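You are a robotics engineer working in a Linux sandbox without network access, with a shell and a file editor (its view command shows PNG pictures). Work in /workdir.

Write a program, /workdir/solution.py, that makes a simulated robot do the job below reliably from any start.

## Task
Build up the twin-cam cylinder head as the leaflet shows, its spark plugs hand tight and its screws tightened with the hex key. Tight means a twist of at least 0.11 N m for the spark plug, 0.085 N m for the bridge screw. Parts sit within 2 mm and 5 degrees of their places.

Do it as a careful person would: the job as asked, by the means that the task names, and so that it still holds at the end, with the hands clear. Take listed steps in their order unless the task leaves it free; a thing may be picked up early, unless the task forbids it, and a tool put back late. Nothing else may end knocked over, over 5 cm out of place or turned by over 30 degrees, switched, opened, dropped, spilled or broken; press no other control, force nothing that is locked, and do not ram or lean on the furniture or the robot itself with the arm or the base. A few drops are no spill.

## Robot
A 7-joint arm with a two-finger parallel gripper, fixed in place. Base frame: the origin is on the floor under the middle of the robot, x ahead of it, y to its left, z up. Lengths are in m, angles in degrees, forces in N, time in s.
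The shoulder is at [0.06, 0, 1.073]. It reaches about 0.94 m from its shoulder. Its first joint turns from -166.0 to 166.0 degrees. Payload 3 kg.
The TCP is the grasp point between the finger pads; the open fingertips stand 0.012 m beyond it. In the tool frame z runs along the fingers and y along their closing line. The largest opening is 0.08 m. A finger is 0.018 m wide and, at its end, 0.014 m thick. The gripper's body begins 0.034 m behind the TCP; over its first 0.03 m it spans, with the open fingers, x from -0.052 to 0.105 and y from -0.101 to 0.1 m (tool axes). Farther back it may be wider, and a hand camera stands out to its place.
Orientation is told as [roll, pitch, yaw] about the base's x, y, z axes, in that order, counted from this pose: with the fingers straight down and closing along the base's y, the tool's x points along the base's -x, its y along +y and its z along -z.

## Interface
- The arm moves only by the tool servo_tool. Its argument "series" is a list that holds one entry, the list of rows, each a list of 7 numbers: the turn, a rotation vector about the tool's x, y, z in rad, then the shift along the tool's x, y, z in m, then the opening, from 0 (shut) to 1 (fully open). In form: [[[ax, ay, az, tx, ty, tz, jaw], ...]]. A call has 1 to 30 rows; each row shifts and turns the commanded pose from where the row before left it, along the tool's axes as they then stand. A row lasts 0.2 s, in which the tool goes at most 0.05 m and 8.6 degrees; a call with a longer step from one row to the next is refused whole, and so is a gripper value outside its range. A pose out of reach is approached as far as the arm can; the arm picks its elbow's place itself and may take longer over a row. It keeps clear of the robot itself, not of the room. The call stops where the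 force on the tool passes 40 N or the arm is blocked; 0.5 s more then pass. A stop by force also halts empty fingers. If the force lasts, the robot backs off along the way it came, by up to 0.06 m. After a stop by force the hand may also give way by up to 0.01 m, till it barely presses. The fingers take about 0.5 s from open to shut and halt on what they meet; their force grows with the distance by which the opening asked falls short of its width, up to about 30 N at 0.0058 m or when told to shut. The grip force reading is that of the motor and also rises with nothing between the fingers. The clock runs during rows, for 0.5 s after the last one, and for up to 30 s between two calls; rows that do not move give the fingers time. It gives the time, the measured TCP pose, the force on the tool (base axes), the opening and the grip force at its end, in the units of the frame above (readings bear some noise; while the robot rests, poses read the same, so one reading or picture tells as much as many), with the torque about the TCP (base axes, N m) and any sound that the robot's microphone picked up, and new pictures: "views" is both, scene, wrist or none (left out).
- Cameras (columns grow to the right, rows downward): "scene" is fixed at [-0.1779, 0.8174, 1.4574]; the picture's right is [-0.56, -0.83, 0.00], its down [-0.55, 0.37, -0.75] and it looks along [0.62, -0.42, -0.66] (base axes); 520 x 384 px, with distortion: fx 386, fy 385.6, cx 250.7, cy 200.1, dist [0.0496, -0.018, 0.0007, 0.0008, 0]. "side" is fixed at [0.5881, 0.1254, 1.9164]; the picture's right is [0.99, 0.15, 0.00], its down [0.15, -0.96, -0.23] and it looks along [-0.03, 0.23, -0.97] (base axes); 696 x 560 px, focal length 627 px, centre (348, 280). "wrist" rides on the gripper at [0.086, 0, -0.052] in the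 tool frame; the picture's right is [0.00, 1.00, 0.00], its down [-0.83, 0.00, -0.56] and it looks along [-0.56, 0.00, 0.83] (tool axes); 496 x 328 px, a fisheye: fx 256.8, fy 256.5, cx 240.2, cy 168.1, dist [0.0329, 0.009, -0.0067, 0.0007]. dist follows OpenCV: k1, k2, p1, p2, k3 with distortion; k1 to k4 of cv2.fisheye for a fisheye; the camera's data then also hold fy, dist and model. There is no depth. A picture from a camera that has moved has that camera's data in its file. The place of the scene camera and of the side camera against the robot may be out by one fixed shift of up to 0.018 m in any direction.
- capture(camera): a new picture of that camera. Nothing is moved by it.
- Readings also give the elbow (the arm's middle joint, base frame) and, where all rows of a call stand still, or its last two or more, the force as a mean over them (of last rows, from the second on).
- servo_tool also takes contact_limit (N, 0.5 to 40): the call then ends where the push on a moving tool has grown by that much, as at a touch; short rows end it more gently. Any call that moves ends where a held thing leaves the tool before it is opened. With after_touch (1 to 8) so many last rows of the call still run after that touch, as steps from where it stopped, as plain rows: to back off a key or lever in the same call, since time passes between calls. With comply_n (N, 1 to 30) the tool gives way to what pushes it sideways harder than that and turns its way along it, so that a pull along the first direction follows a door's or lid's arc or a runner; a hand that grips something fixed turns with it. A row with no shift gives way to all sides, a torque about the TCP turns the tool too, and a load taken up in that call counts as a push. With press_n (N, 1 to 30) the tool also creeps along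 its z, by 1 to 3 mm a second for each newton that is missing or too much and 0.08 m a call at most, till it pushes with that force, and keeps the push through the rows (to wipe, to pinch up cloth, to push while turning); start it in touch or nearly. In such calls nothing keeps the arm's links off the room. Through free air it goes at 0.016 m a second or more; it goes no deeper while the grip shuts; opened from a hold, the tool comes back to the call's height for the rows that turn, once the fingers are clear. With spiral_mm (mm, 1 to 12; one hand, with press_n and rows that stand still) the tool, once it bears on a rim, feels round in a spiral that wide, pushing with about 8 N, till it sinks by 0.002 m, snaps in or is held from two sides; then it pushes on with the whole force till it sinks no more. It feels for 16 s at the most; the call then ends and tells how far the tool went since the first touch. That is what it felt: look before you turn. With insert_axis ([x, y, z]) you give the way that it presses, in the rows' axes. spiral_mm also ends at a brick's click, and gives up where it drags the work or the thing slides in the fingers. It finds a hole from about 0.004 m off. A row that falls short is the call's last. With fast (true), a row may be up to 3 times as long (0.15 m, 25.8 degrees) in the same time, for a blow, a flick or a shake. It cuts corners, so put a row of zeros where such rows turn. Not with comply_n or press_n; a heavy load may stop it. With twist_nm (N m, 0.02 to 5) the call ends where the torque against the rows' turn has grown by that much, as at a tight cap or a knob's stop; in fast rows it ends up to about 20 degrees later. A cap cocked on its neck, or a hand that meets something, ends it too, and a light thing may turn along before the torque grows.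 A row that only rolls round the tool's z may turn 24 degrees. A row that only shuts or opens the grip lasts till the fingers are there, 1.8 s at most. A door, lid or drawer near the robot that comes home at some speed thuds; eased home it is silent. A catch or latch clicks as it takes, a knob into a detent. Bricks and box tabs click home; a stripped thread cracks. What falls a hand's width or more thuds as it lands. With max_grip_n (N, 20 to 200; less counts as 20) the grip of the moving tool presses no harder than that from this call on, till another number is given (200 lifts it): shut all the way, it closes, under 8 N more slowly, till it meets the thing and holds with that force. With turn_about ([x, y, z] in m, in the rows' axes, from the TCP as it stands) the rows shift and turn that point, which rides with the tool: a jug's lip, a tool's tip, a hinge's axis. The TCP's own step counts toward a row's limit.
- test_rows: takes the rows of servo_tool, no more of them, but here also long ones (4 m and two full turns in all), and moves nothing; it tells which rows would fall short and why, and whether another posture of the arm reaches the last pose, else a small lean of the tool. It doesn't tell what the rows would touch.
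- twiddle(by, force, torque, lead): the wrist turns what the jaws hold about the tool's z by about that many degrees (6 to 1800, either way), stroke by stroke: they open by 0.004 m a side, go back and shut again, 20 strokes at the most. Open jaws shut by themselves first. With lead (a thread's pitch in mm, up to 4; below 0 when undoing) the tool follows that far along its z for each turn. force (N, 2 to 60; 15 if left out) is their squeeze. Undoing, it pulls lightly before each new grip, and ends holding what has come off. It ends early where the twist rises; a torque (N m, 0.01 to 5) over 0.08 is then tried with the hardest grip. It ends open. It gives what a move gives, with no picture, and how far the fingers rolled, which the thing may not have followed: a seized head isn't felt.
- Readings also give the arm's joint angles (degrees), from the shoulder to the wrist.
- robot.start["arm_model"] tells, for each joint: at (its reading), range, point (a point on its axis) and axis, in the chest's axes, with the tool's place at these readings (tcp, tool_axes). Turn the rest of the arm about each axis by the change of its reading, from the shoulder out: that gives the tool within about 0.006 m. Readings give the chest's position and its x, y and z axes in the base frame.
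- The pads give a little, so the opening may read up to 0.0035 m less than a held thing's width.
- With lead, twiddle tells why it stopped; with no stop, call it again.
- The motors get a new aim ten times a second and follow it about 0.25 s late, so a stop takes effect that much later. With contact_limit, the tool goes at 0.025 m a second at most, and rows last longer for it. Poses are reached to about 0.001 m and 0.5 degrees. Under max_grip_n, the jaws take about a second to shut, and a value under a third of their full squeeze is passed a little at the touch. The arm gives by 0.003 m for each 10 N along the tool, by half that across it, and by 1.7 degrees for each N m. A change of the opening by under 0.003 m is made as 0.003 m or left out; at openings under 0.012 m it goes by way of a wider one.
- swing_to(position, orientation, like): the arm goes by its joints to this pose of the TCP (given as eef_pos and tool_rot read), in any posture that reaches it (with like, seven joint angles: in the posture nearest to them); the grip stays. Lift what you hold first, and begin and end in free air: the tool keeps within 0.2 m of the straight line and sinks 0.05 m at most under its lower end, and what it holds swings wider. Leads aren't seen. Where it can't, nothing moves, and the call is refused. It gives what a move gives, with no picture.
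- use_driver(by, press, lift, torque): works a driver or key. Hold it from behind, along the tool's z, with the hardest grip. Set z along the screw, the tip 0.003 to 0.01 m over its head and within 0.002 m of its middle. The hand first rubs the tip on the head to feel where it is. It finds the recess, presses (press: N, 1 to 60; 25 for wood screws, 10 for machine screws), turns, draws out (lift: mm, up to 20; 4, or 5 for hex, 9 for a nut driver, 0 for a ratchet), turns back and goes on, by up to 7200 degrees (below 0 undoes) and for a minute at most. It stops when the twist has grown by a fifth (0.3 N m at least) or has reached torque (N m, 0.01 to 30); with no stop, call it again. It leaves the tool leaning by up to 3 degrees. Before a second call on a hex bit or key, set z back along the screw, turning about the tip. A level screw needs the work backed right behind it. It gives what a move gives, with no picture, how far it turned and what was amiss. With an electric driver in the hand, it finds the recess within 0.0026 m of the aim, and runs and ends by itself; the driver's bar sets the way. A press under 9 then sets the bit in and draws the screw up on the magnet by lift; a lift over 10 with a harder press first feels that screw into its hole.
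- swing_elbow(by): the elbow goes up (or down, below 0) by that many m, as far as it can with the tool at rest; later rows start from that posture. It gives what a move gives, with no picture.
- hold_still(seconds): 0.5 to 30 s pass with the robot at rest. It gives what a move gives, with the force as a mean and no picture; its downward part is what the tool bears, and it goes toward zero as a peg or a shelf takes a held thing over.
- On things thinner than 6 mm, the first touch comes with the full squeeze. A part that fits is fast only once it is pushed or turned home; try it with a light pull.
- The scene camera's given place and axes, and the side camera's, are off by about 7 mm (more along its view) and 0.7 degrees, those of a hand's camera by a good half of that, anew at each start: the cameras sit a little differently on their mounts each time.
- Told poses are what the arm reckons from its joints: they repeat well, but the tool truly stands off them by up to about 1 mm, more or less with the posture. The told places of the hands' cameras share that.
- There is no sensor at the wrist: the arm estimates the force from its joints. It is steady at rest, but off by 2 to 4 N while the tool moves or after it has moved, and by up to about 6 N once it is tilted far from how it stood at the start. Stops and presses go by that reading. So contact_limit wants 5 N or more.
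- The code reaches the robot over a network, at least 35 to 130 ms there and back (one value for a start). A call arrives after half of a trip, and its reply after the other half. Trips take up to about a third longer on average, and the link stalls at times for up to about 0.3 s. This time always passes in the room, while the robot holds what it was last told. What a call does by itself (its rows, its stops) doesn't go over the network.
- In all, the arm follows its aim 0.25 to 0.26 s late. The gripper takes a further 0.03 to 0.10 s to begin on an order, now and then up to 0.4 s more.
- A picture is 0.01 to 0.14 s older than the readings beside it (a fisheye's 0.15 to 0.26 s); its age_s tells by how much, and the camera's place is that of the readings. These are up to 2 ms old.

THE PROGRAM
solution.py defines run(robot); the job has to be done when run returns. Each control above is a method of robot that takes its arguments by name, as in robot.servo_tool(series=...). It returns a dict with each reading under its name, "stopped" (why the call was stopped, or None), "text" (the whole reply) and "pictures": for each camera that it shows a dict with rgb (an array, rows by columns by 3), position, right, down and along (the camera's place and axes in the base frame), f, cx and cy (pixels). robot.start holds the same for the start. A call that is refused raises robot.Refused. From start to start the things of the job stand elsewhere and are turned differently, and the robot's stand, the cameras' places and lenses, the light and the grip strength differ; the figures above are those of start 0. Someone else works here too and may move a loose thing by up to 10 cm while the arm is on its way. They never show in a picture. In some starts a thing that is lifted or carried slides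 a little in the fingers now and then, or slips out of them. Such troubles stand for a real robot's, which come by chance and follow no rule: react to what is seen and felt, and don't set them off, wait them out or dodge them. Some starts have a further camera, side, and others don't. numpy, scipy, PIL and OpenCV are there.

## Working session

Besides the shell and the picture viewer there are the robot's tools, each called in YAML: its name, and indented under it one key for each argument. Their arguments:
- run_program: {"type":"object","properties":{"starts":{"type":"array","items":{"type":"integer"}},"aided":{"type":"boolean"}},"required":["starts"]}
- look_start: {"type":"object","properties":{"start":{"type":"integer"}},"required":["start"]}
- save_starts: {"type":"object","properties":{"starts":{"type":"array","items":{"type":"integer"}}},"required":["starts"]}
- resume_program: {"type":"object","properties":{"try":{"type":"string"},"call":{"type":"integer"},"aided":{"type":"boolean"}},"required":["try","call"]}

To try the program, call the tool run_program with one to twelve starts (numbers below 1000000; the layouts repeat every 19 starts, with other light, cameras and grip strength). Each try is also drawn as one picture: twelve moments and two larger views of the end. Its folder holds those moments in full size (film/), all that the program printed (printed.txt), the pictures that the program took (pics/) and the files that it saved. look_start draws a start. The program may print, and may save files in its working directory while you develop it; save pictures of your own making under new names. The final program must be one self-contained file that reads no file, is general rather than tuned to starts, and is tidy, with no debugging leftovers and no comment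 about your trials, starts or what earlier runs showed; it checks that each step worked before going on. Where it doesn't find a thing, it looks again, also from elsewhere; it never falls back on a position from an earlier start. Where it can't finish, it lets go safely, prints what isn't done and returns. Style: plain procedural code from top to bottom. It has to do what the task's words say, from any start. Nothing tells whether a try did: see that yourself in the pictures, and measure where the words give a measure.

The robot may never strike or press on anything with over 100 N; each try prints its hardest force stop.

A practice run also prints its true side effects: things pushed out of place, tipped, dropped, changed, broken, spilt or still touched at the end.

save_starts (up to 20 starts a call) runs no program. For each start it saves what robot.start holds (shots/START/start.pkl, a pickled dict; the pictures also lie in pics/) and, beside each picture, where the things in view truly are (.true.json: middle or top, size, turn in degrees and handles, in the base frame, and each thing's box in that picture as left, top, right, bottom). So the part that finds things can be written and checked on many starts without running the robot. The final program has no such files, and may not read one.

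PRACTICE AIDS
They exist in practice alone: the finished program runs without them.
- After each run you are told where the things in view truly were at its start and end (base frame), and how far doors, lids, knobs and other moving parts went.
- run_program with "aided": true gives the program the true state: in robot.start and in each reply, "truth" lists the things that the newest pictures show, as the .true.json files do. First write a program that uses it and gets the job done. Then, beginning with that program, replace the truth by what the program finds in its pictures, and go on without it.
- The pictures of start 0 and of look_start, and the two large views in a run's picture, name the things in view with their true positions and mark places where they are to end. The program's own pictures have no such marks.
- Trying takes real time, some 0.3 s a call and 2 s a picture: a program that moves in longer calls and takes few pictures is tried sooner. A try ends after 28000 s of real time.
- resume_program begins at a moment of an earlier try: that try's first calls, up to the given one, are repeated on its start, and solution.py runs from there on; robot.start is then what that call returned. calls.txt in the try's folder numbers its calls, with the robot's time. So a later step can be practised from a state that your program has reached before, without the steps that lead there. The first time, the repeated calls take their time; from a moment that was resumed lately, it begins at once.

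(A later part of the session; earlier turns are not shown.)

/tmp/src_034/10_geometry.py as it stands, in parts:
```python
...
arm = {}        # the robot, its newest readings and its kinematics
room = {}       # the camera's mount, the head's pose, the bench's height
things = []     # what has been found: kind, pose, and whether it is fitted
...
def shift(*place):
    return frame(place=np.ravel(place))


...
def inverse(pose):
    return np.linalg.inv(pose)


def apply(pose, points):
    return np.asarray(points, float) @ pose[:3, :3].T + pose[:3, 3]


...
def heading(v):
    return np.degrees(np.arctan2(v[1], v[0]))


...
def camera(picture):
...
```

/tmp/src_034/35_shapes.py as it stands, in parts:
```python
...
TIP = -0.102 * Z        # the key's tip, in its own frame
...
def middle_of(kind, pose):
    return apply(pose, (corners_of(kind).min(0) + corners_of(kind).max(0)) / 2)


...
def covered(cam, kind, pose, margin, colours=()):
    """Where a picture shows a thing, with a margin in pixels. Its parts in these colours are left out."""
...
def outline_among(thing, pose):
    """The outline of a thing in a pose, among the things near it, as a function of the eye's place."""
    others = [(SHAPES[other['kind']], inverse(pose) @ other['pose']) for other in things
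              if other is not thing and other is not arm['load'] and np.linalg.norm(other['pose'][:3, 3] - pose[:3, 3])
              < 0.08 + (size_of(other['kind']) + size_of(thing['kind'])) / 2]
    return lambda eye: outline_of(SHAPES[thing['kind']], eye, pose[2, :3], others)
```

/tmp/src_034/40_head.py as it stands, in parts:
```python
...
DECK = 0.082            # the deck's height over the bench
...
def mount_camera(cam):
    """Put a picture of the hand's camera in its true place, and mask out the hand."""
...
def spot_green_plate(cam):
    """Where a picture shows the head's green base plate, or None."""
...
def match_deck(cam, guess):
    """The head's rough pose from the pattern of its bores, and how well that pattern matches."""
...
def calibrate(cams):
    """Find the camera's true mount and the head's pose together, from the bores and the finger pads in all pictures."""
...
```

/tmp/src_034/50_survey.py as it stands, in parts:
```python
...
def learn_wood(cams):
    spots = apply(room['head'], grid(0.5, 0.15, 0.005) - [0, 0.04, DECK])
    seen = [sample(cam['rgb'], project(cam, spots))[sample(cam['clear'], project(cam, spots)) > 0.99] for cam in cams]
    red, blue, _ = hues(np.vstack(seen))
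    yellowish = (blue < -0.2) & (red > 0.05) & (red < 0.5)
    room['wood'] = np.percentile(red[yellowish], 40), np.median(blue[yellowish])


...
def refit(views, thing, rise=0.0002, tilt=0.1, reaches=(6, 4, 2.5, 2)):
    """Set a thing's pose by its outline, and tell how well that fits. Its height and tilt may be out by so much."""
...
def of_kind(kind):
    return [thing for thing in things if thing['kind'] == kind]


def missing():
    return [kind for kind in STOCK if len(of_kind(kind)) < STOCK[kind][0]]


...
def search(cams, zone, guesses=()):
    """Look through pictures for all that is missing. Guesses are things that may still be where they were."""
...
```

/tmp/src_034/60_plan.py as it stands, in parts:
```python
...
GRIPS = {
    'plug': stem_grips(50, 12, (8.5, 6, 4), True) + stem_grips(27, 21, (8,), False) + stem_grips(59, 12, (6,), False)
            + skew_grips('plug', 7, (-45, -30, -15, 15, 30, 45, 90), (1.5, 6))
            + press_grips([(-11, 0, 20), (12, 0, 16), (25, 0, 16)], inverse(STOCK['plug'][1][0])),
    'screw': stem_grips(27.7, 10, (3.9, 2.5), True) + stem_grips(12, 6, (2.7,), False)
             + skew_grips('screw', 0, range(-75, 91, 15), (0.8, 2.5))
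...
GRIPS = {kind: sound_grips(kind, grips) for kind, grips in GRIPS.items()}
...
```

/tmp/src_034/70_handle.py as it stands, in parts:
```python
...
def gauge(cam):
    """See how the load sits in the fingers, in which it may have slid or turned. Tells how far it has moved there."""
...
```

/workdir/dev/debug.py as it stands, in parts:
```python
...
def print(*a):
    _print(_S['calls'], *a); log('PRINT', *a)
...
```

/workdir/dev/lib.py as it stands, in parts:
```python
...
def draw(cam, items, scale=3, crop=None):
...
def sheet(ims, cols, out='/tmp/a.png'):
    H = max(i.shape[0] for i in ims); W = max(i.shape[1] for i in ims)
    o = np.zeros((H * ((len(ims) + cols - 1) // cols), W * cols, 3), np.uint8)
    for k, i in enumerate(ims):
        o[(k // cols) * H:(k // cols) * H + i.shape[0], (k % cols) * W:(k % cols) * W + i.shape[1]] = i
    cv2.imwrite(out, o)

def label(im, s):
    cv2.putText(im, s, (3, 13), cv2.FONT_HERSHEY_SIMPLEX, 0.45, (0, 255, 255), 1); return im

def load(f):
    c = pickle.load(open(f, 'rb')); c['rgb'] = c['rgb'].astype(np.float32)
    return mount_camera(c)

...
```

View /workdir/runs/034_start208/film.png

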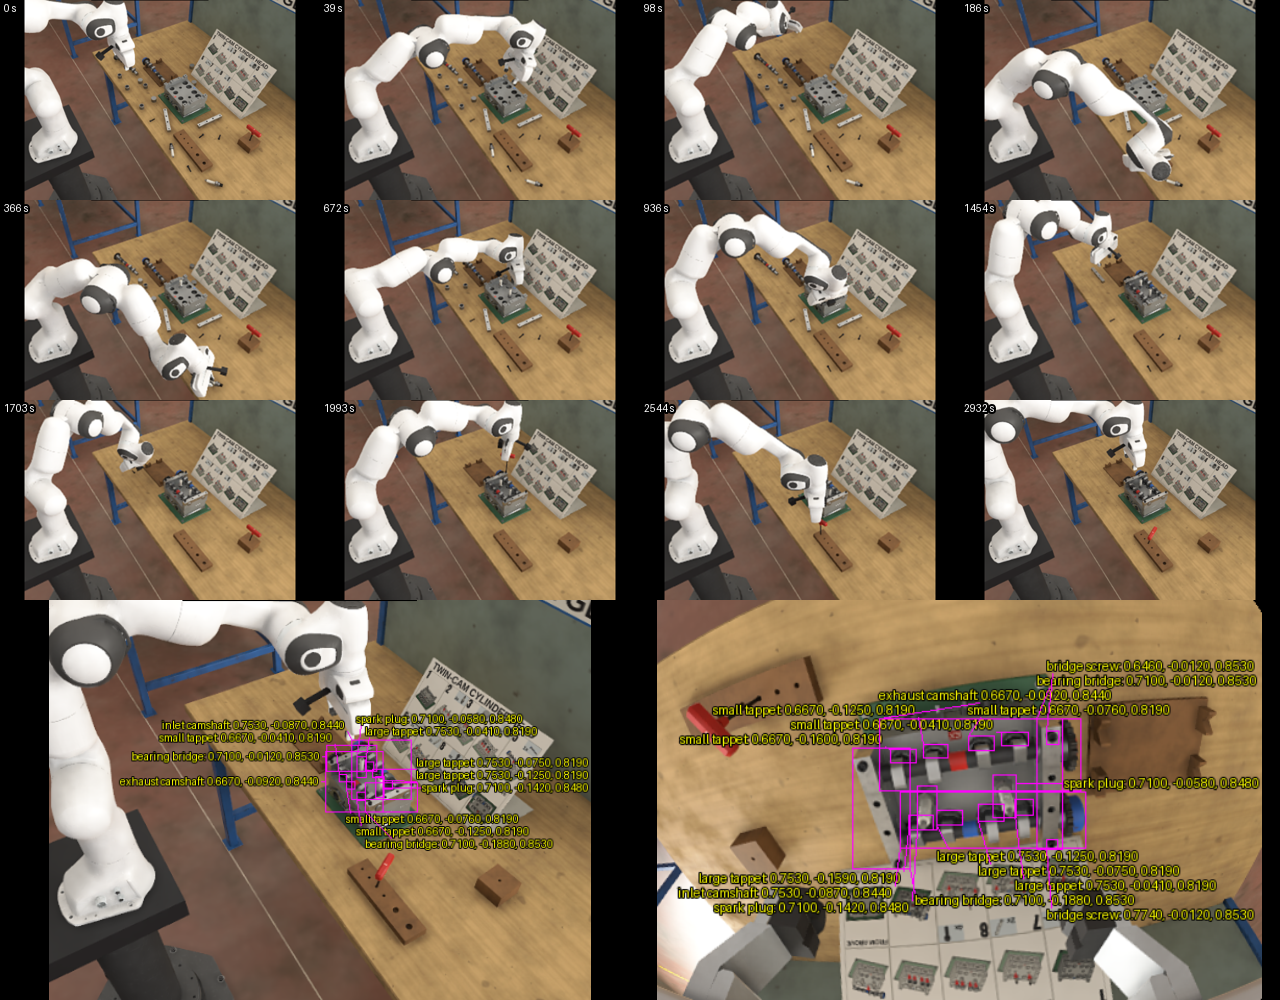

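```bash
cd /workdir; ls runs/034_start208/pics | tail -130 | grep png | tr '\n' ' '; cat runs/034_start208/pics/$(ls runs/034_start208/pics | grep json | tail -1); grep -n 'use_driver' runs/034_start208/calls.txt | tail -3; sed -n 650,725p runs/034_start208/calls.txt | awk '{printf "%s:%s:%s ", $1,$2,substr($4,1,5)}'; cat dev/lib.py; cat dev/debug.py
```

```text
789_wrist.png 791_wrist.png 793_wrist.png 795_wrist.png 802_wrist.png 804_wrist.png 806_wrist.png 808_wrist.png 810_wrist.png 812_wrist.png 814_wrist.png 816_wrist.png 818_wrist.png 820_wrist.png 822_wrist.png 824_wrist.png 826_wrist.png 828_wrist.png 830_wrist.png 832_wrist.png 834_wrist.png 836_wrist.png 838_wrist.png 840_wrist.png 842_wrist.png 845_wrist.png 847_wrist.png 849_wrist.png 851_wrist.png 853_wrist.png 855_wrist.png 857_wrist.png 859_wrist.png 861_wrist.png 863_wrist.png 865_wrist.png 867_wrist.png 869_wrist.png 871_wrist.png 873_wrist.png 876_wrist.png 879_wrist.png 881_wrist.png 883_wrist.png 885_wrist.png 888_wrist.png 890_wrist.png 892_wrist.png 894_wrist.png 896_wrist.png 898_wrist.png 900_wrist.png 902_wrist.png 904_wrist.png 906_wrist.png 908_wrist.png 910_wrist.png 912_wrist.png 914_wrist.png 921_wrist.png 923_wrist.png 925_wrist.png 927_wrist.png 929_wrist.png 931_wrist.png {"position": [0.4759, -0.4865, 0.9752], "right": [-0.8246, 0.5658, -0.0025], "down": [0.4666, 0.6825, 0.5626], "along": [0.32, 0.4627, -0.8268], "f": 256.8, "cx": 240.2, "cy": 168.1, "fy": 256.5, "dist": [0.0329, 0.009, -0.0067, 0.0007], "model": "fisheye", "age_s": 0.224}714:714 2412.3 s use_driver
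715:715 2464.2 s use_driver
716:716 2509.2 s use_driver
650:1774.6:servo 651:1776.0:servo 652:1777.3:servo 653:1780.7:servo 654:1781.7:servo 655:1783.3:servo 656:1784.3:servo 657:1785.7:servo 658:1787.1:servo 659:1788.4:servo 660:1789.8:servo 661:1792.2:servo 662:1793.5:servo 663:1794.8:servo 664:1798.8:servo 665:1799.8:servo 666:1805.9:servo 667:1806.9:servo 668:1810.8:servo 669:1811.8:servo 670:1815.1:servo 671:1816.1:servo 672:1817.7:servo 673:1818.5:servo 674:1821.9:servo 675:1823.2:servo 676:1824.6:servo 677:1828.1:servo 678:1829.0:servo 679:1832.1:servo 680:1833.5:servo 681:1834.7:servo 682:1836.0:servo 683:1892.3:use_d 684:1940.9:use_d 685:1978.8:use_d 686:1982.3:servo 687:1985.3:servo 688:1986.3:servo 689:1989.4:servo 690:1990.6:servo 691:1991.8:servo 692:1993.2:servo 693:1994.5:servo 694:2060.8:use_d 695:2111.2:use_d 696:2160.3:use_d 697:2163.9:servo 698:2169.3:servo 699:2170.3:servo 700:2173.3:servo 701:2174.6:servo 702:2176.0:servo 703:2232.3:use_d 704:2280.3:use_d 705:2327.3:use_d 706:2330.9:servo 707:2338.1:servo 708:2339.0:servo 709:2341.9:servo 710:2343.0:servo 711:2344.4:servo 712:2345.8:servo 713:2346.9:servo 714:2412.3:use_d 715:2464.2:use_d 716:2509.2:use_d 717:2512.8:servo 718:2520.8:servo 719:2521.8:servo 720:2523.7:servo 721:2524.7:servo 722:2526.1:servo 723:2527.3:servo 724:2528.7:servo 725:2531.0:servo import glob, pickle, sys
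import numpy as np
np.set_printoptions(suppress=True, linewidth=170)
for _f in sorted(glob.glob('/workdir/src/[0-9]*.py')):
    exec(compile(open(_f).read(), _f, 'exec'))

def load_old(f):
    c = pickle.load(open(f, 'rb')); cam = camera(c)
    cam.update(told=cam['pose'], opening=0.08, reading=frame(c['R'], c['tcp']))
    return cam

def draw(cam, items, scale=3, crop=None):
    im = cv2.resize(np.clip(cam['rgb'], 0, 255).astype(np.uint8)[:, :, ::-1], None, fx=scale, fy=scale, interpolation=cv2.INTER_CUBIC)
    allp = []
    for pts, col in items:
        px = project(cam, pts); allp.append(px)
        for p in px:
            cv2.circle(im, tuple(np.round((p + 0.5) * scale - 0.5).astype(int)), 0 if scale < 3 else 1, col, -1)
    if crop:
        m = np.vstack(allp); c = ((m.min(0) + m.max(0)) / 2 * scale).astype(int)
        im = np.pad(im, ((crop[1], crop[1]), (crop[0], crop[0]), (0, 0)))
        c = np.clip(c, 0, [496 * scale, 328 * scale]).astype(int)
        im = im[c[1] + crop[1] // 2:c[1] + crop[1] // 2 + crop[1], c[0] + crop[0] // 2:c[0] + crop[0] // 2 + crop[0]]
    return np.ascontiguousarray(im[::-1, ::-1])

def sheet(ims, cols, out='/tmp/a.png'):
    H = max(i.shape[0] for i in ims); W = max(i.shape[1] for i in ims)
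    o = np.zeros((H * ((len(ims) + cols - 1) // cols), W * cols, 3), np.uint8)
    for k, i in enumerate(ims):
        o[(k // cols) * H:(k // cols) * H + i.shape[0], (k % cols) * W:(k % cols) * W + i.shape[1]] = i
    cv2.imwrite(out, o)

def label(im, s):
    cv2.putText(im, s, (3, 13), cv2.FONT_HERSHEY_SIMPLEX, 0.45, (0, 255, 255), 1); return im

def load(f):
    c = pickle.load(open(f, 'rb')); c['rgb'] = c['rgb'].astype(np.float32)
    return mount_camera(c)

def overlay(cam, shape, pose, scale=3, crop=None, col=(0, 255, 0)):
    m = outline_of(shape, apply(inverse(pose), cam['pose'][:3, 3]))
    return draw(cam, [(apply(pose, m[:, :3]), col)], scale, crop)

def fit_dims(cams, build, dims, pose, axes_free=(1,1,1,1,1,1), n=4, reach=(4,3,2,2)):
    """optimise pose + dims; build(dims)->shape"""
    dims = np.array(dims, float)
    for rc in reach:
        shape = build(dims); seen = []
        for cam in cams:
            eye = apply(inverse(pose), cam['pose'][:3, 3])
            m = outline_of(shape, eye)
            px, ac, _, f = find_edges(cam, m, pose, rc)
            E = np.vstack([p['edges'] for p in shape])
            # derivative of mark position wrt dims through nearest point on the perturbed outline
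            D = []
            for k in range(len(dims)):
                d2 = dims.copy(); d2[k] += 0.3
                m2 = outline_of(build(d2), eye)
                dist = np.linalg.norm(m[:, None, :3] - m2[None, :, :3], axis=2) + 0.01 * (1 - np.abs(m[:, 3:6] @ m2[:, 3:6].T))
                j = dist.argmin(1); v = m2[j, :3] - m[:, :3]; v -= m[:, 3:6] * (v * m[:, 3:6]).sum(1, keepdims=True)
                v[np.linalg.norm(v, axis=1) > 0.0007] = 0
                D.append(v / 0.3)
            seen.append((cam, m[f, :3], px[f], ac[f], np.array(D)[:, f] if len(dims) else np.zeros((0, f.sum(), 3))))
        fr = np.array(axes_free, float)
        def res(x):
            P = pose @ nudge(x[:6] * fr)
            return np.concatenate([((project(c, apply(P, p + np.einsum('k,kni->ni', x[6:] * 1000, D))) - q) * a).sum(1) for c, p, q, a, D in seen] + [x * 30])
        r = least_squares(res, np.zeros(6 + len(dims)), loss='soft_l1', f_scale=0.5, x_scale=0.001)
        pose = pose @ nudge(r.x[:6] * fr); dims += r.x[6:] * 1000
    return pose, dims, np.median(np.abs(r.fun))

def state(run, n):
    """the picture of call n of a run, with the program's state then"""
    d = glob.glob('/workdir/runs/%s*' % run)[0] if run[-1] != '/' else '/workdir/runs/' + run[:-1]
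    cam, (a, r, t), truth = pickle.load(open(d + '/c%04d.pkl' % n, 'rb'))
    arm.update(a); arm.setdefault('blocked',[]); room.clear(); room.update(r); things[:] = t
    f = sorted(glob.glob(d + '/pics/*_wrist.png'), key=lambda s: int(s.split('/')[-1].split('_')[0]))
    cs = sorted(glob.glob(d + '/c[0-9]*.pkl')); f = [f[cs.index(d + '/c%04d.pkl' % n) - len(cs)]]
    cam['rgb'] = cv2.imread(f[0])[:, :, ::-1].astype(np.float32); cam['truth'] = truth
    return mount_camera(cam)
# ---- dev only
import pickle, base64, zlib, time, traceback
np.set_printoptions(suppress=True, linewidth=200)
_S = dict(calls=0, t=0, depth=0, truth=[], cp=0)
_log = open('log.txt', 'a')
_all = open('all.txt', 'a')
_print = print
def log(*a):
    _print('%4d %5.0f' % (_S['calls'], _S['t']), '  ' * _S['depth'], *a, file=_log, flush=True)
def print(*a):
    _print(_S['calls'], *a); log('PRINT', *a)
def save(name, obj):
    pickle.dump(obj, open(name + '.pkl', 'wb'))
def mm(v):
    return np.round(np.array(v) * 1000, 1)
def unpack(s):
    return pickle.loads(zlib.decompress(base64.b64decode(s)))
def bare():
    memo = {id(t): {k: v for k, v in t.items() if k != 'mapped'} for t in things}
    a = {k: v for k, v in arm.items() if k != 'robot'}
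    if a.get('load'): a['load'] = memo.get(id(a['load']))
    return a, dict(room), list(memo.values())
def checkpoint():
    save('cp_%d' % _S['calls'], bare() + (_S['calls'],)); log('CHECKPOINT')
def restore(robot, cp):
    arm.update(cp[0], robot=robot); room.update(cp[1]); things[:] = cp[2]; _S['calls'] = cp[3]
    take_readings(robot.start); arm.setdefault('blocked', [])
def tail(r):
    return ' | '.join(l for l in r['text'].split('\n') if not l.startswith(('chest', 'elbow', 'joint angles', 'tool_rot', 'eef', 'wrist_f', 't:', 'truth', 'torque', 'mean force', 'gripper', 'joints allow', 'opening', 'hardest press', 'stops so far'))).replace('the force on the tool', 'force')[:200]
_call = call
def call(name, **k):
    _S['calls'] += 1
    try: r = _call(name, **k)
    except Trouble as e:
        log('REFUSED', name, e); raise
    _S['t'] = r.get('t', _S['t'])
    if 'truth' in r and r.get('pictures'): _S['truth'] = r['truth']
    _print(_S['calls'], name, '%.1f' % _S['t'], show(arm['pose']), 'rot', np.round(r.get('tool_rot', 0), 1), 'F', arm['force'], 'T', r.get('torque'), 'open %.1f' % (arm['opening'] * 1000), 'g', r.get('gripper_force'), 'J', arm['joints'].round().astype(int), {a: b for a, b in k.items() if a != 'series'}, len(k['series'][0]) if 'series' in k else '', tail(r), file=_all, flush=True)
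    if r.get('stopped') or name != 'servo_tool' or 'press_n' in k: log('*', name, show(arm['pose']), 'F', arm['force'], tail(r))
    return r
def show(v):
    if isinstance(v, np.ndarray) and v.shape == (4, 4) and 'head' in room:
        h = inverse(room['head']) @ v
        return '<%.1f %.1f %.1f|%.2f %.2f %.2f>' % (*(h[:3, 3] * 1000), *h[:3, 2])
    if isinstance(v, dict) and 'kind' in v: return v['kind'] + show(v['pose'])
    if isinstance(v, dict) and 'use' in v: return 'grip(use %d w %.0f)' % (v['use'], v['width'] * 1000)
    if isinstance(v, dict) and 'rgb' in v: return 'cam%s' % v.get('n')
    if isinstance(v, dict): return '{' + ' '.join('%s=%s' % (k, show(x)) for k, x in v.items()) + '}'
    if isinstance(v, (list, tuple)): return '[' + ' '.join(show(x) for x in v[:4]) + ']'
    if isinstance(v, (float, np.floating)): return '%.4g' % v
    if isinstance(v, np.ndarray): return str(v.round(3)) if v.size < 4 else '..'
    return str(v)
_look = look
def look(*a):
    cam = _look(*a); cam['n'] = _S['calls']
    save('c%04d' % _S['calls'], (dict(cam, rgb=None, clear=None), bare(), _S['truth']))
    return cam
_NAME = {'plug': 'spark plug', 'inlet cam': 'inlet camshaft', 'exhaust cam': 'exhaust camshaft', 'bridge': 'bearing bridge', 'screw': 'bridge screw'}
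def versus(kind, pose):
    c = [t for t in _S['truth'] if t['name'] == _NAME.get(kind, kind) or kind == 'key' == t['name'][-3:]]
    if not c: return ''
    m = middle_of(kind, pose); t = min(c, key=lambda t: np.linalg.norm(m - t['centre']))
    return 'TRUE-me %s tilt %s me %.1f' % (mm(room['head'][:3, :3].T @ (t['centre'] - m)), t.get('tilt'), angle(pose[:3, 2], Z))
def traced(name, after=None):
    f = globals()[name]
    def g(*a, **k):
        if not after: log(name, *map(show, a))
        _S['depth'] += 1
        try: r = f(*a, **k)
        finally: _S['depth'] -= 1
        if after or r is not None: log(name, '->', show(r), after(*a) if after else '')
        return r
    globals()[name] = g
for _n in ('install fetch approach insert set_down stow put_aside find_again look_round take_stock drag rake press_home tighten_plug tighten_screw hold_key return_key recover wind_up').split():
    traced(_n)
traced('refit', lambda v, t, *a: show(t) + ' ' + show(v) + ' ' + versus(t['kind'], t['pose']))
traced('gauge', lambda c: show(c) + ' ' + versus(arm['load']['kind'], arm['pose'] @ arm['held']) + ' held-nominal ' + str(mm((arm['held'] - inverse(arm['grip']['pose']))[:3, 3])))
traced('lower', lambda g, *a: show(arm['pose']) + ' off ' + str(mm((arm['pose'] - g)[:3, 3])) + ' F ' + str(arm['force']))
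traced('grasp', lambda t, n: show(arm['grip']) + ' n%d open %.1f' % (n, arm['opening'] * 1000))
for _n in ('best_pick', 'plan_drag', 'plan_stroke', 'sits', 'second_look', 'find_head', 'measure_head', 'match_deck'): traced(_n, lambda *a: '')
traced('gauge_roll', lambda t, s: versus(t['kind'], t['pose']))
traced('roll_back')
traced('search', lambda *a: 'missing ' + str(missing()))
_forget = forget
def forget(t):
    log('forget', show(t)); _forget(t)
_add_thing = add_thing
def add_thing(cams, t):
    log('FOUND', show(t), versus(t['kind'], t['pose'])); _add_thing(cams, t)
_persist = persist
def persist(*a):
    if not arm['load'] or a[0].__name__ == 'g': checkpoint()
    return _persist(*a)
_run = run
CP = None
def run(robot):
    global start_up, prepare
    try:
        if CP:
            start_up = lambda robot: restore(robot, CP)
            if 'spread' in CP[1]: prepare = lambda: None
        _run(robot)
    except Exception:
        log(traceback.format_exc()); print(traceback.format_exc()[-400:])
    print('end t=%.0f cpu=%.0f' % (_S['t'], time.process_time()))
```

```bash
cd /workdir/dev; cat > t96.py <<'E'
from lib import *
import os, json
run,a,b=sys.argv[1],int(sys.argv[2]),int(sys.argv[3]); cols=int(sys.argv[4]) if len(sys.argv)>4 else 4
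fs=[f for f in sorted(glob.glob('/workdir/runs/%s/pics/*_wrist.png'%run),key=lambda s:int(os.path.basename(s).split('_')[0])) if a<=int(os.path.basename(f).split('_')[0])<=b]
sc=min(1,1600/cols/496)
sheet([label(np.ascontiguousarray(cv2.resize(cv2.imread(f),None,fx=sc,fy=sc)[::-1,::-1]),os.path.basename(f)[:-10]+' '+str(np.round(json.load(open(f[:-3]+'json'))['position'],2))) for f in fs],cols)
print(len(fs))
E
python3 t96.py 034_start208 770 822 4
```

```text
18
```

View /tmp/a.png

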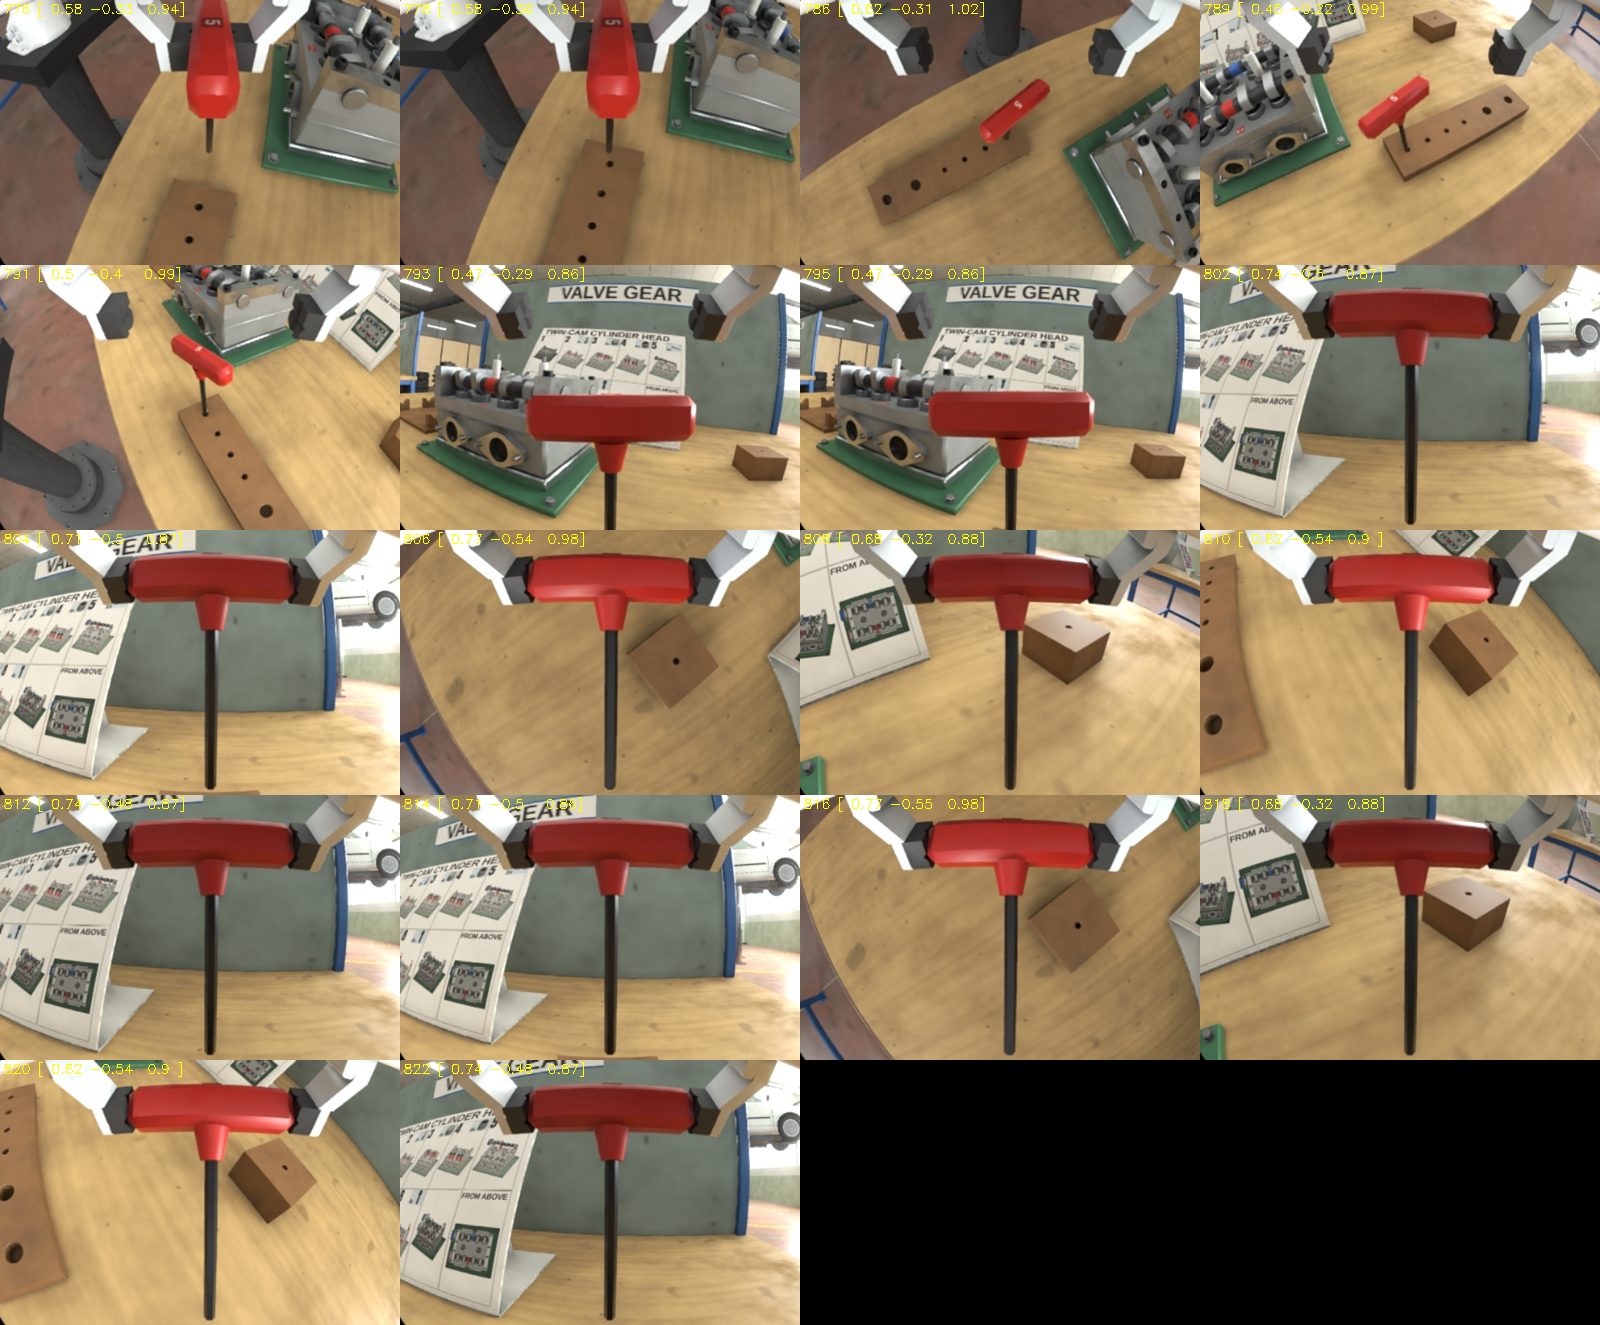

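```bash
cd /workdir/dev; ls ../runs/034_start201/pics | grep png | sort -n | tail -40 | tr '\n' ' '; python3 t96.py 034_start201 690 900 5; cp /tmp/a.png /tmp/b.png; grep -n use_driver ../runs/034_start201/calls.txt | tail -2;  grep -n use_driver ../runs/034_start209/calls.txt | awk '{printf "%s ",$1}'; grep -n twiddle ../runs/034_start209/calls.txt | awk '{printf "%s ",$1}'
```

```text
540_wrist.png 542_wrist.png 550_wrist.png 558_wrist.png 562_wrist.png 574_wrist.png 576_wrist.png 579_wrist.png 581_wrist.png 588_wrist.png 597_wrist.png 599_wrist.png 610_wrist.png 612_wrist.png 615_wrist.png 617_wrist.png 625_wrist.png 631_wrist.png 633_wrist.png 640_wrist.png 653_wrist.png 665_wrist.png 680_wrist.png 698_wrist.png 700_wrist.png 711_wrist.png 713_wrist.png 715_wrist.png 717_wrist.png 719_wrist.png 721_wrist.png 723_wrist.png 735_wrist.png 737_wrist.png 740_wrist.png 743_wrist.png 745_wrist.png 747_wrist.png 750_wrist.png 752_wrist.png 17
634:634 2333.3 s use_driver
636:636 2387.4 s use_driver
1419:1419 1420:1420 1421:1421 1430:1430 1431:1431 1432:1432 1433:1433 1440:1440 1441:1441 1442:1442 1451:1451 1452:1452 1453:1453 74:74 75:75 116:116 117:117 
```

View /workdir/runs/034_start209/film.png

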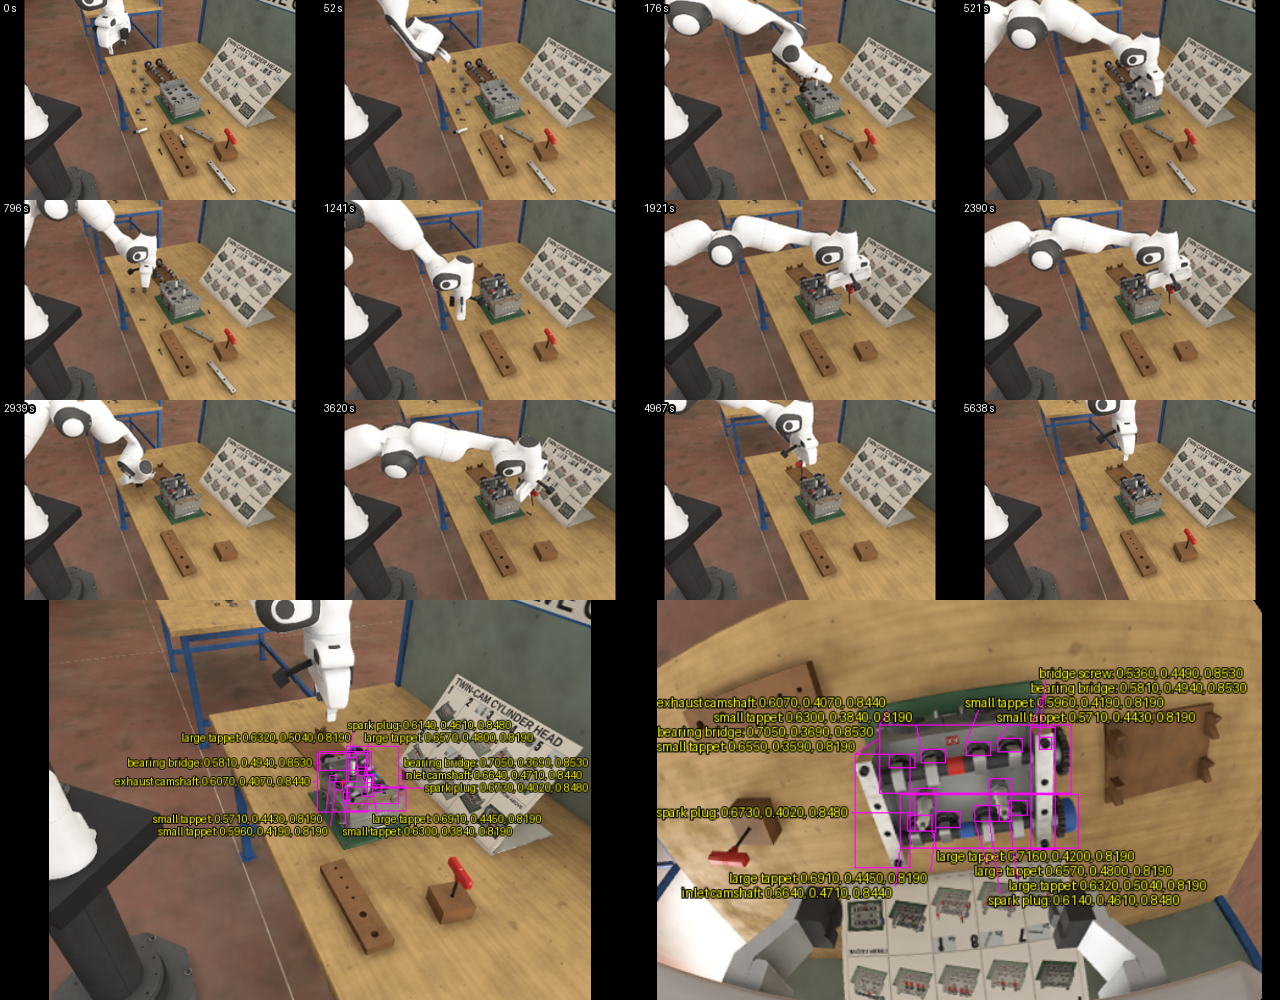

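View /tmp/b.png

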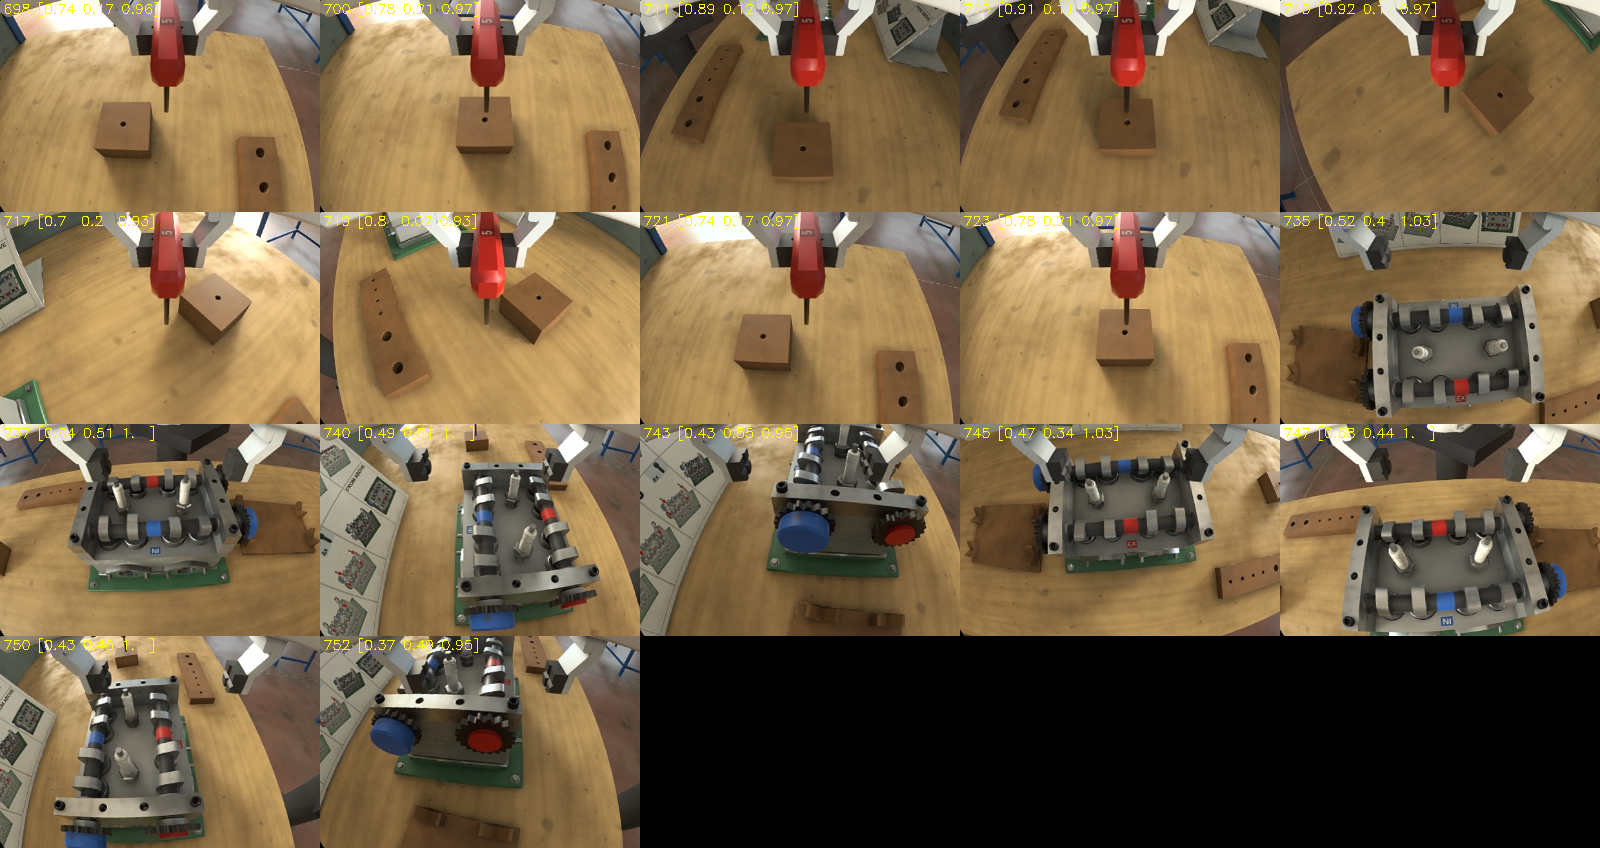

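View /workdir/runs/034_start201/film.png

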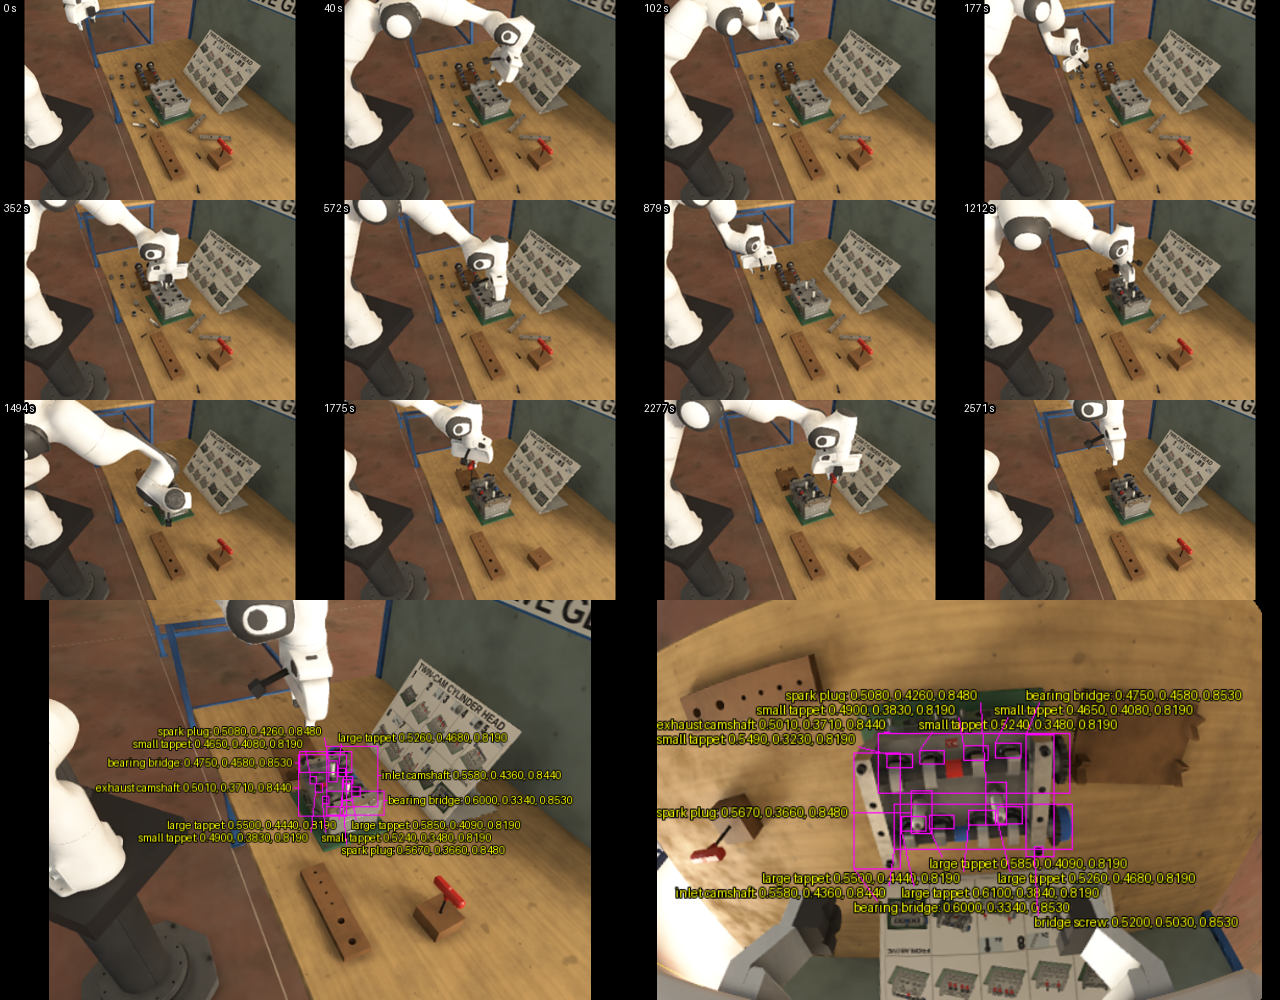

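```bash
cd /workdir/dev; cat > rec.py <<'E'
# rebuild the program's knowledge from the pictures of a clean run
from lib import *
import os, json
def files(run): return sorted(glob.glob('/workdir/runs/%s/pics/*_wrist.png'%run),key=lambda s:int(os.path.basename(s).split('_')[0]))
def num(f): return int(os.path.basename(f).split('_')[0])
def rawcam(f,opening=0.08):
    p=json.load(open(f[:-3]+'json')); p['rgb']=cv2.imread(f)[:,:,::-1]
    c=camera(p); c.update(told=c['pose'],opening=opening,reading=c['pose']@inverse(NOM),n=num(f)); return c
_s=pickle.load(open(sorted(glob.glob('/workdir/runs/032_start95/cp_53.pkl'))[0],'rb'))
NOM=_s[1]['told mount']
def pic(run,n,opening=0.08):
    return mount_camera(rawcam('/workdir/runs/%s/pics/%03d_wrist.png'%(run,n),opening))
def rebuild(run):
    cache='/tmp/rec_%s.pkl'%run
    arm.update(_s[0],load=None,failed=[],blocked=[]); room.clear(); things.clear()
    if os.path.exists(cache):
        r,t=pickle.load(open(cache,'rb')); room.update(r); things[:]=t; return
    fs=[f for f in files(run) if num(f)>0]
    room.update({'bench':0.74,'told mount':NOM,'mount':NOM})
    cams=[mount_camera(rawcam(f)) for f in fs[:8]]
    p=json.load(open('/workdir/runs/%s/pics/%03d_wrist.json'%(run,num(fs[0]))))
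    guess=spot_green_plate(cams[0])
    sc,room['head']=match_deck(cams[0],guess); learn_wood(cams); print('match',sc,calibrate(cams))
    things.append(dict(kind='head',pose=room['head'],fitted=True))
    sv=[]
    for a,b in zip(fs[7:],fs[8:30]):
        if num(b)-num(a)>4: break
        sv.append(mount_camera(rawcam(b)))
    search(sv[:18], dict(pose=room['head'] @ shift(0, -0.02, -DECK), half=(0.66, 0.32))); print(len(sv),'missing',missing())
    room['key yaw'] = heading(of_kind('key')[0]['pose'][:3, 0])
    room['spread'] = apply(inverse(room['head']), [middle_of(thing['kind'], thing['pose']) for thing in things])[:, :2]
    pickle.dump((dict(room),things),open(cache,'wb'))
def hs(p):
    h=inverse(room['head'])@p; return '(%.1f,%.1f,%.1f|%.2f %.2f %.2f yaw %.1f)'%(*(h[:3,3]*1000),*h[:3,2],heading(h[:3,0]))
E
cat > t97.py <<'E'
from rec import *
run='034_start201'; rebuild(run)
for t in things:
    if t['kind'] in('stand','key','block'): print(t['kind'],hs(t['pose']))
key=of_kind('key')[0]; st=of_kind('stand')[0]; p0=st['pose']
things[:]=[t for t in things if t['kind'] in('head','stand','block','leaflet','rack','key')]
g=GRIPS['key'][0]; 
ims=[]
for n in (698,700,711,713,715,717,719,721,723):
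    cam=pic(run,n,0.016); arm.update(load=key,held=inverse(GRIPS['key'][0]['pose']))
    mv=gauge(cam); tip=apply(cam['tool']@arm['held'],TIP)
    cam['clear'][covered(cam,'key',cam['tool']@arm['held'],4)]=0
    st['pose']=p0; s=refit([cam],st)
    print(n,'share %.2f'%s,hs(st['pose']),'tip',(apply(inverse(room['head']),tip)*1000).round(1),(apply(arm['held'],TIP)*1000).round(1))
    m=outline_among(st,st['pose'])(apply(inverse(st['pose']),cam['pose'][:3,3]))
    ims.append(label(draw(cam,[(apply(st['pose'],m[:,:3]),(0,255,0)),(apply(st['pose'],[(0,0,.04)]),(0,0,255)),(tip[None],(255,255,0))],3,(400,400)),str(n)))
sheet(ims,4)
E
export OMP_NUM_THREADS=1 OPENBLAS_NUM_THREADS=1; time python3 t97.py; sed -n 638,668p ../runs/034_start201/calls.txt | awk '{printf "%s:%s:%s ", $1,$2,substr($4,1,5)}'
```

```text
match 0.7901891 True
0 missing ['leaflet', 'key', 'inlet cam', 'exhaust cam', 'block', 'rack', 'bridge', 'plug', 'large tappet', 'small tappet', 'screw', 'stand']
638:2398.1:servo 639:2399.1:servo 640:2400.1:servo 641:2402.8:servo 642:2403.8:servo 643:2404.9:servo 644:2405.8:servo 645:2406.7:servo 646:2407.5:servo 647:2409.4:servo 648:2410.4:servo 649:2427.8:servo 650:2429.0:servo 651:2430.1:servo 652:2436.7:servo 653:2437.7:servo 654:2439.3:servo 655:2440.3:servo 656:2443.4:servo 657:2444.4:servo 658:2450.5:servo 659:2451.5:servo 660:2455.5:servo 661:2456.5:servo 662:2462.9:servo 663:2463.9:servo 664:2466.0:servo 665:2467.1:servo 666:2467.9:servo 667:2469.3:servo 668:2470.1:servo Traceback (most recent call last):
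  File "/workdir/dev/t97.py", line 2, in <module>
    run='034_start201'; rebuild(run)
                        ~~~~~~~^^^^^
  File "/workdir/dev/rec.py", line 30, in rebuild
    room['key yaw'] = heading(of_kind('key')[0]['pose'][:3, 0])
                              ~~~~~~~~~~~~~~^^^
IndexError: list index out of range

real	0m21.593s
user	0m21.426s
sys	0m0.212s
```

```bash
cd /workdir/dev; ls ../runs/034_start201/pics | grep png | sort -n | head -40 | tr '\n' ' '; sed -i 's/if num(b)-num(a)>4: break/if len(sv)>=18: break/' rec.py;  export OMP_NUM_THREADS=1 OPENBLAS_NUM_THREADS=1; time python3 t97.py
```

```text
000_scene.png 000_side.png 000_wrist.png 002_wrist.png 005_wrist.png 008_wrist.png 011_wrist.png 013_wrist.png 016_wrist.png 020_wrist.png 022_wrist.png 027_wrist.png 031_wrist.png 033_wrist.png 036_wrist.png 039_wrist.png 041_wrist.png 044_wrist.png 046_wrist.png 049_wrist.png 052_wrist.png 054_wrist.png 057_wrist.png 059_wrist.png 062_wrist.png 064_wrist.png 067_wrist.png 069_wrist.png 072_wrist.png 075_wrist.png 088_wrist.png 091_wrist.png 093_wrist.png 096_wrist.png 104_wrist.png 111_wrist.png 122_wrist.png 124_wrist.png 136_wrist.png 139_wrist.png match 0.7901891 True
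18 missing []
key (386.3,48.2,30.8|-0.00 -0.00 1.00 yaw -174.7)
block (275.0,-144.4,-82.0|0.00 0.00 1.00 yaw 0.0)
stand (386.5,48.4,-81.6|-0.00 -0.00 1.00 yaw 5.6)
698 share 1.00 (385.9,48.3,-81.6|0.00 -0.00 1.00 yaw 5.3) tip [393.3  -7.8 -10.5] [ -7.   -0.1 101.3]
700 share 0.91 (386.4,48.3,-81.6|0.00 -0.00 1.00 yaw 5.3) tip [385.7  46.  -14.2] [ -7.2  -0.1 101.5]
711 share 0.31 (386.2,48.5,-81.7|-0.00 -0.00 1.00 yaw 5.2) tip [353.5  49.8  -9.3] [ -6.6  -0.2 101.3]
713 share 0.35 (387.0,48.5,-81.6|-0.00 -0.00 1.00 yaw 5.5) tip [385.3  47.5 -13.8] [ -6.5  -0.2 101.4]
715 share 0.29 (390.6,48.8,-81.7|-0.00 -0.00 1.00 yaw 5.4) tip [455.8  29.5 -31.7] [ -6.5  -0.2 101.3]
717 share 0.98 (386.7,48.4,-81.6|-0.00 -0.00 1.00 yaw 5.5) tip [310.6  54.3 -41.8] [ -6.6  -0.1 101.4]
719 share 0.73 (386.4,48.6,-81.6|-0.00 -0.00 1.00 yaw 5.6) tip [380.8 -28.8 -41.9] [ -6.5  -0.2 101.3]
721 share 1.00 (386.3,48.5,-81.6|-0.00 -0.00 1.00 yaw 5.3) tip [394.   -7.8  -9.8] [ -6.6  -0.1 101.3]
723 share 0.91 (386.5,48.5,-81.6|0.00 -0.00 1.00 yaw 5.4) tip [386.1  46.5 -14.6] [ -6.5  -0.1 101.3]
real	1m3.137s
user	1m1.816s
sys	0m0.665s
```

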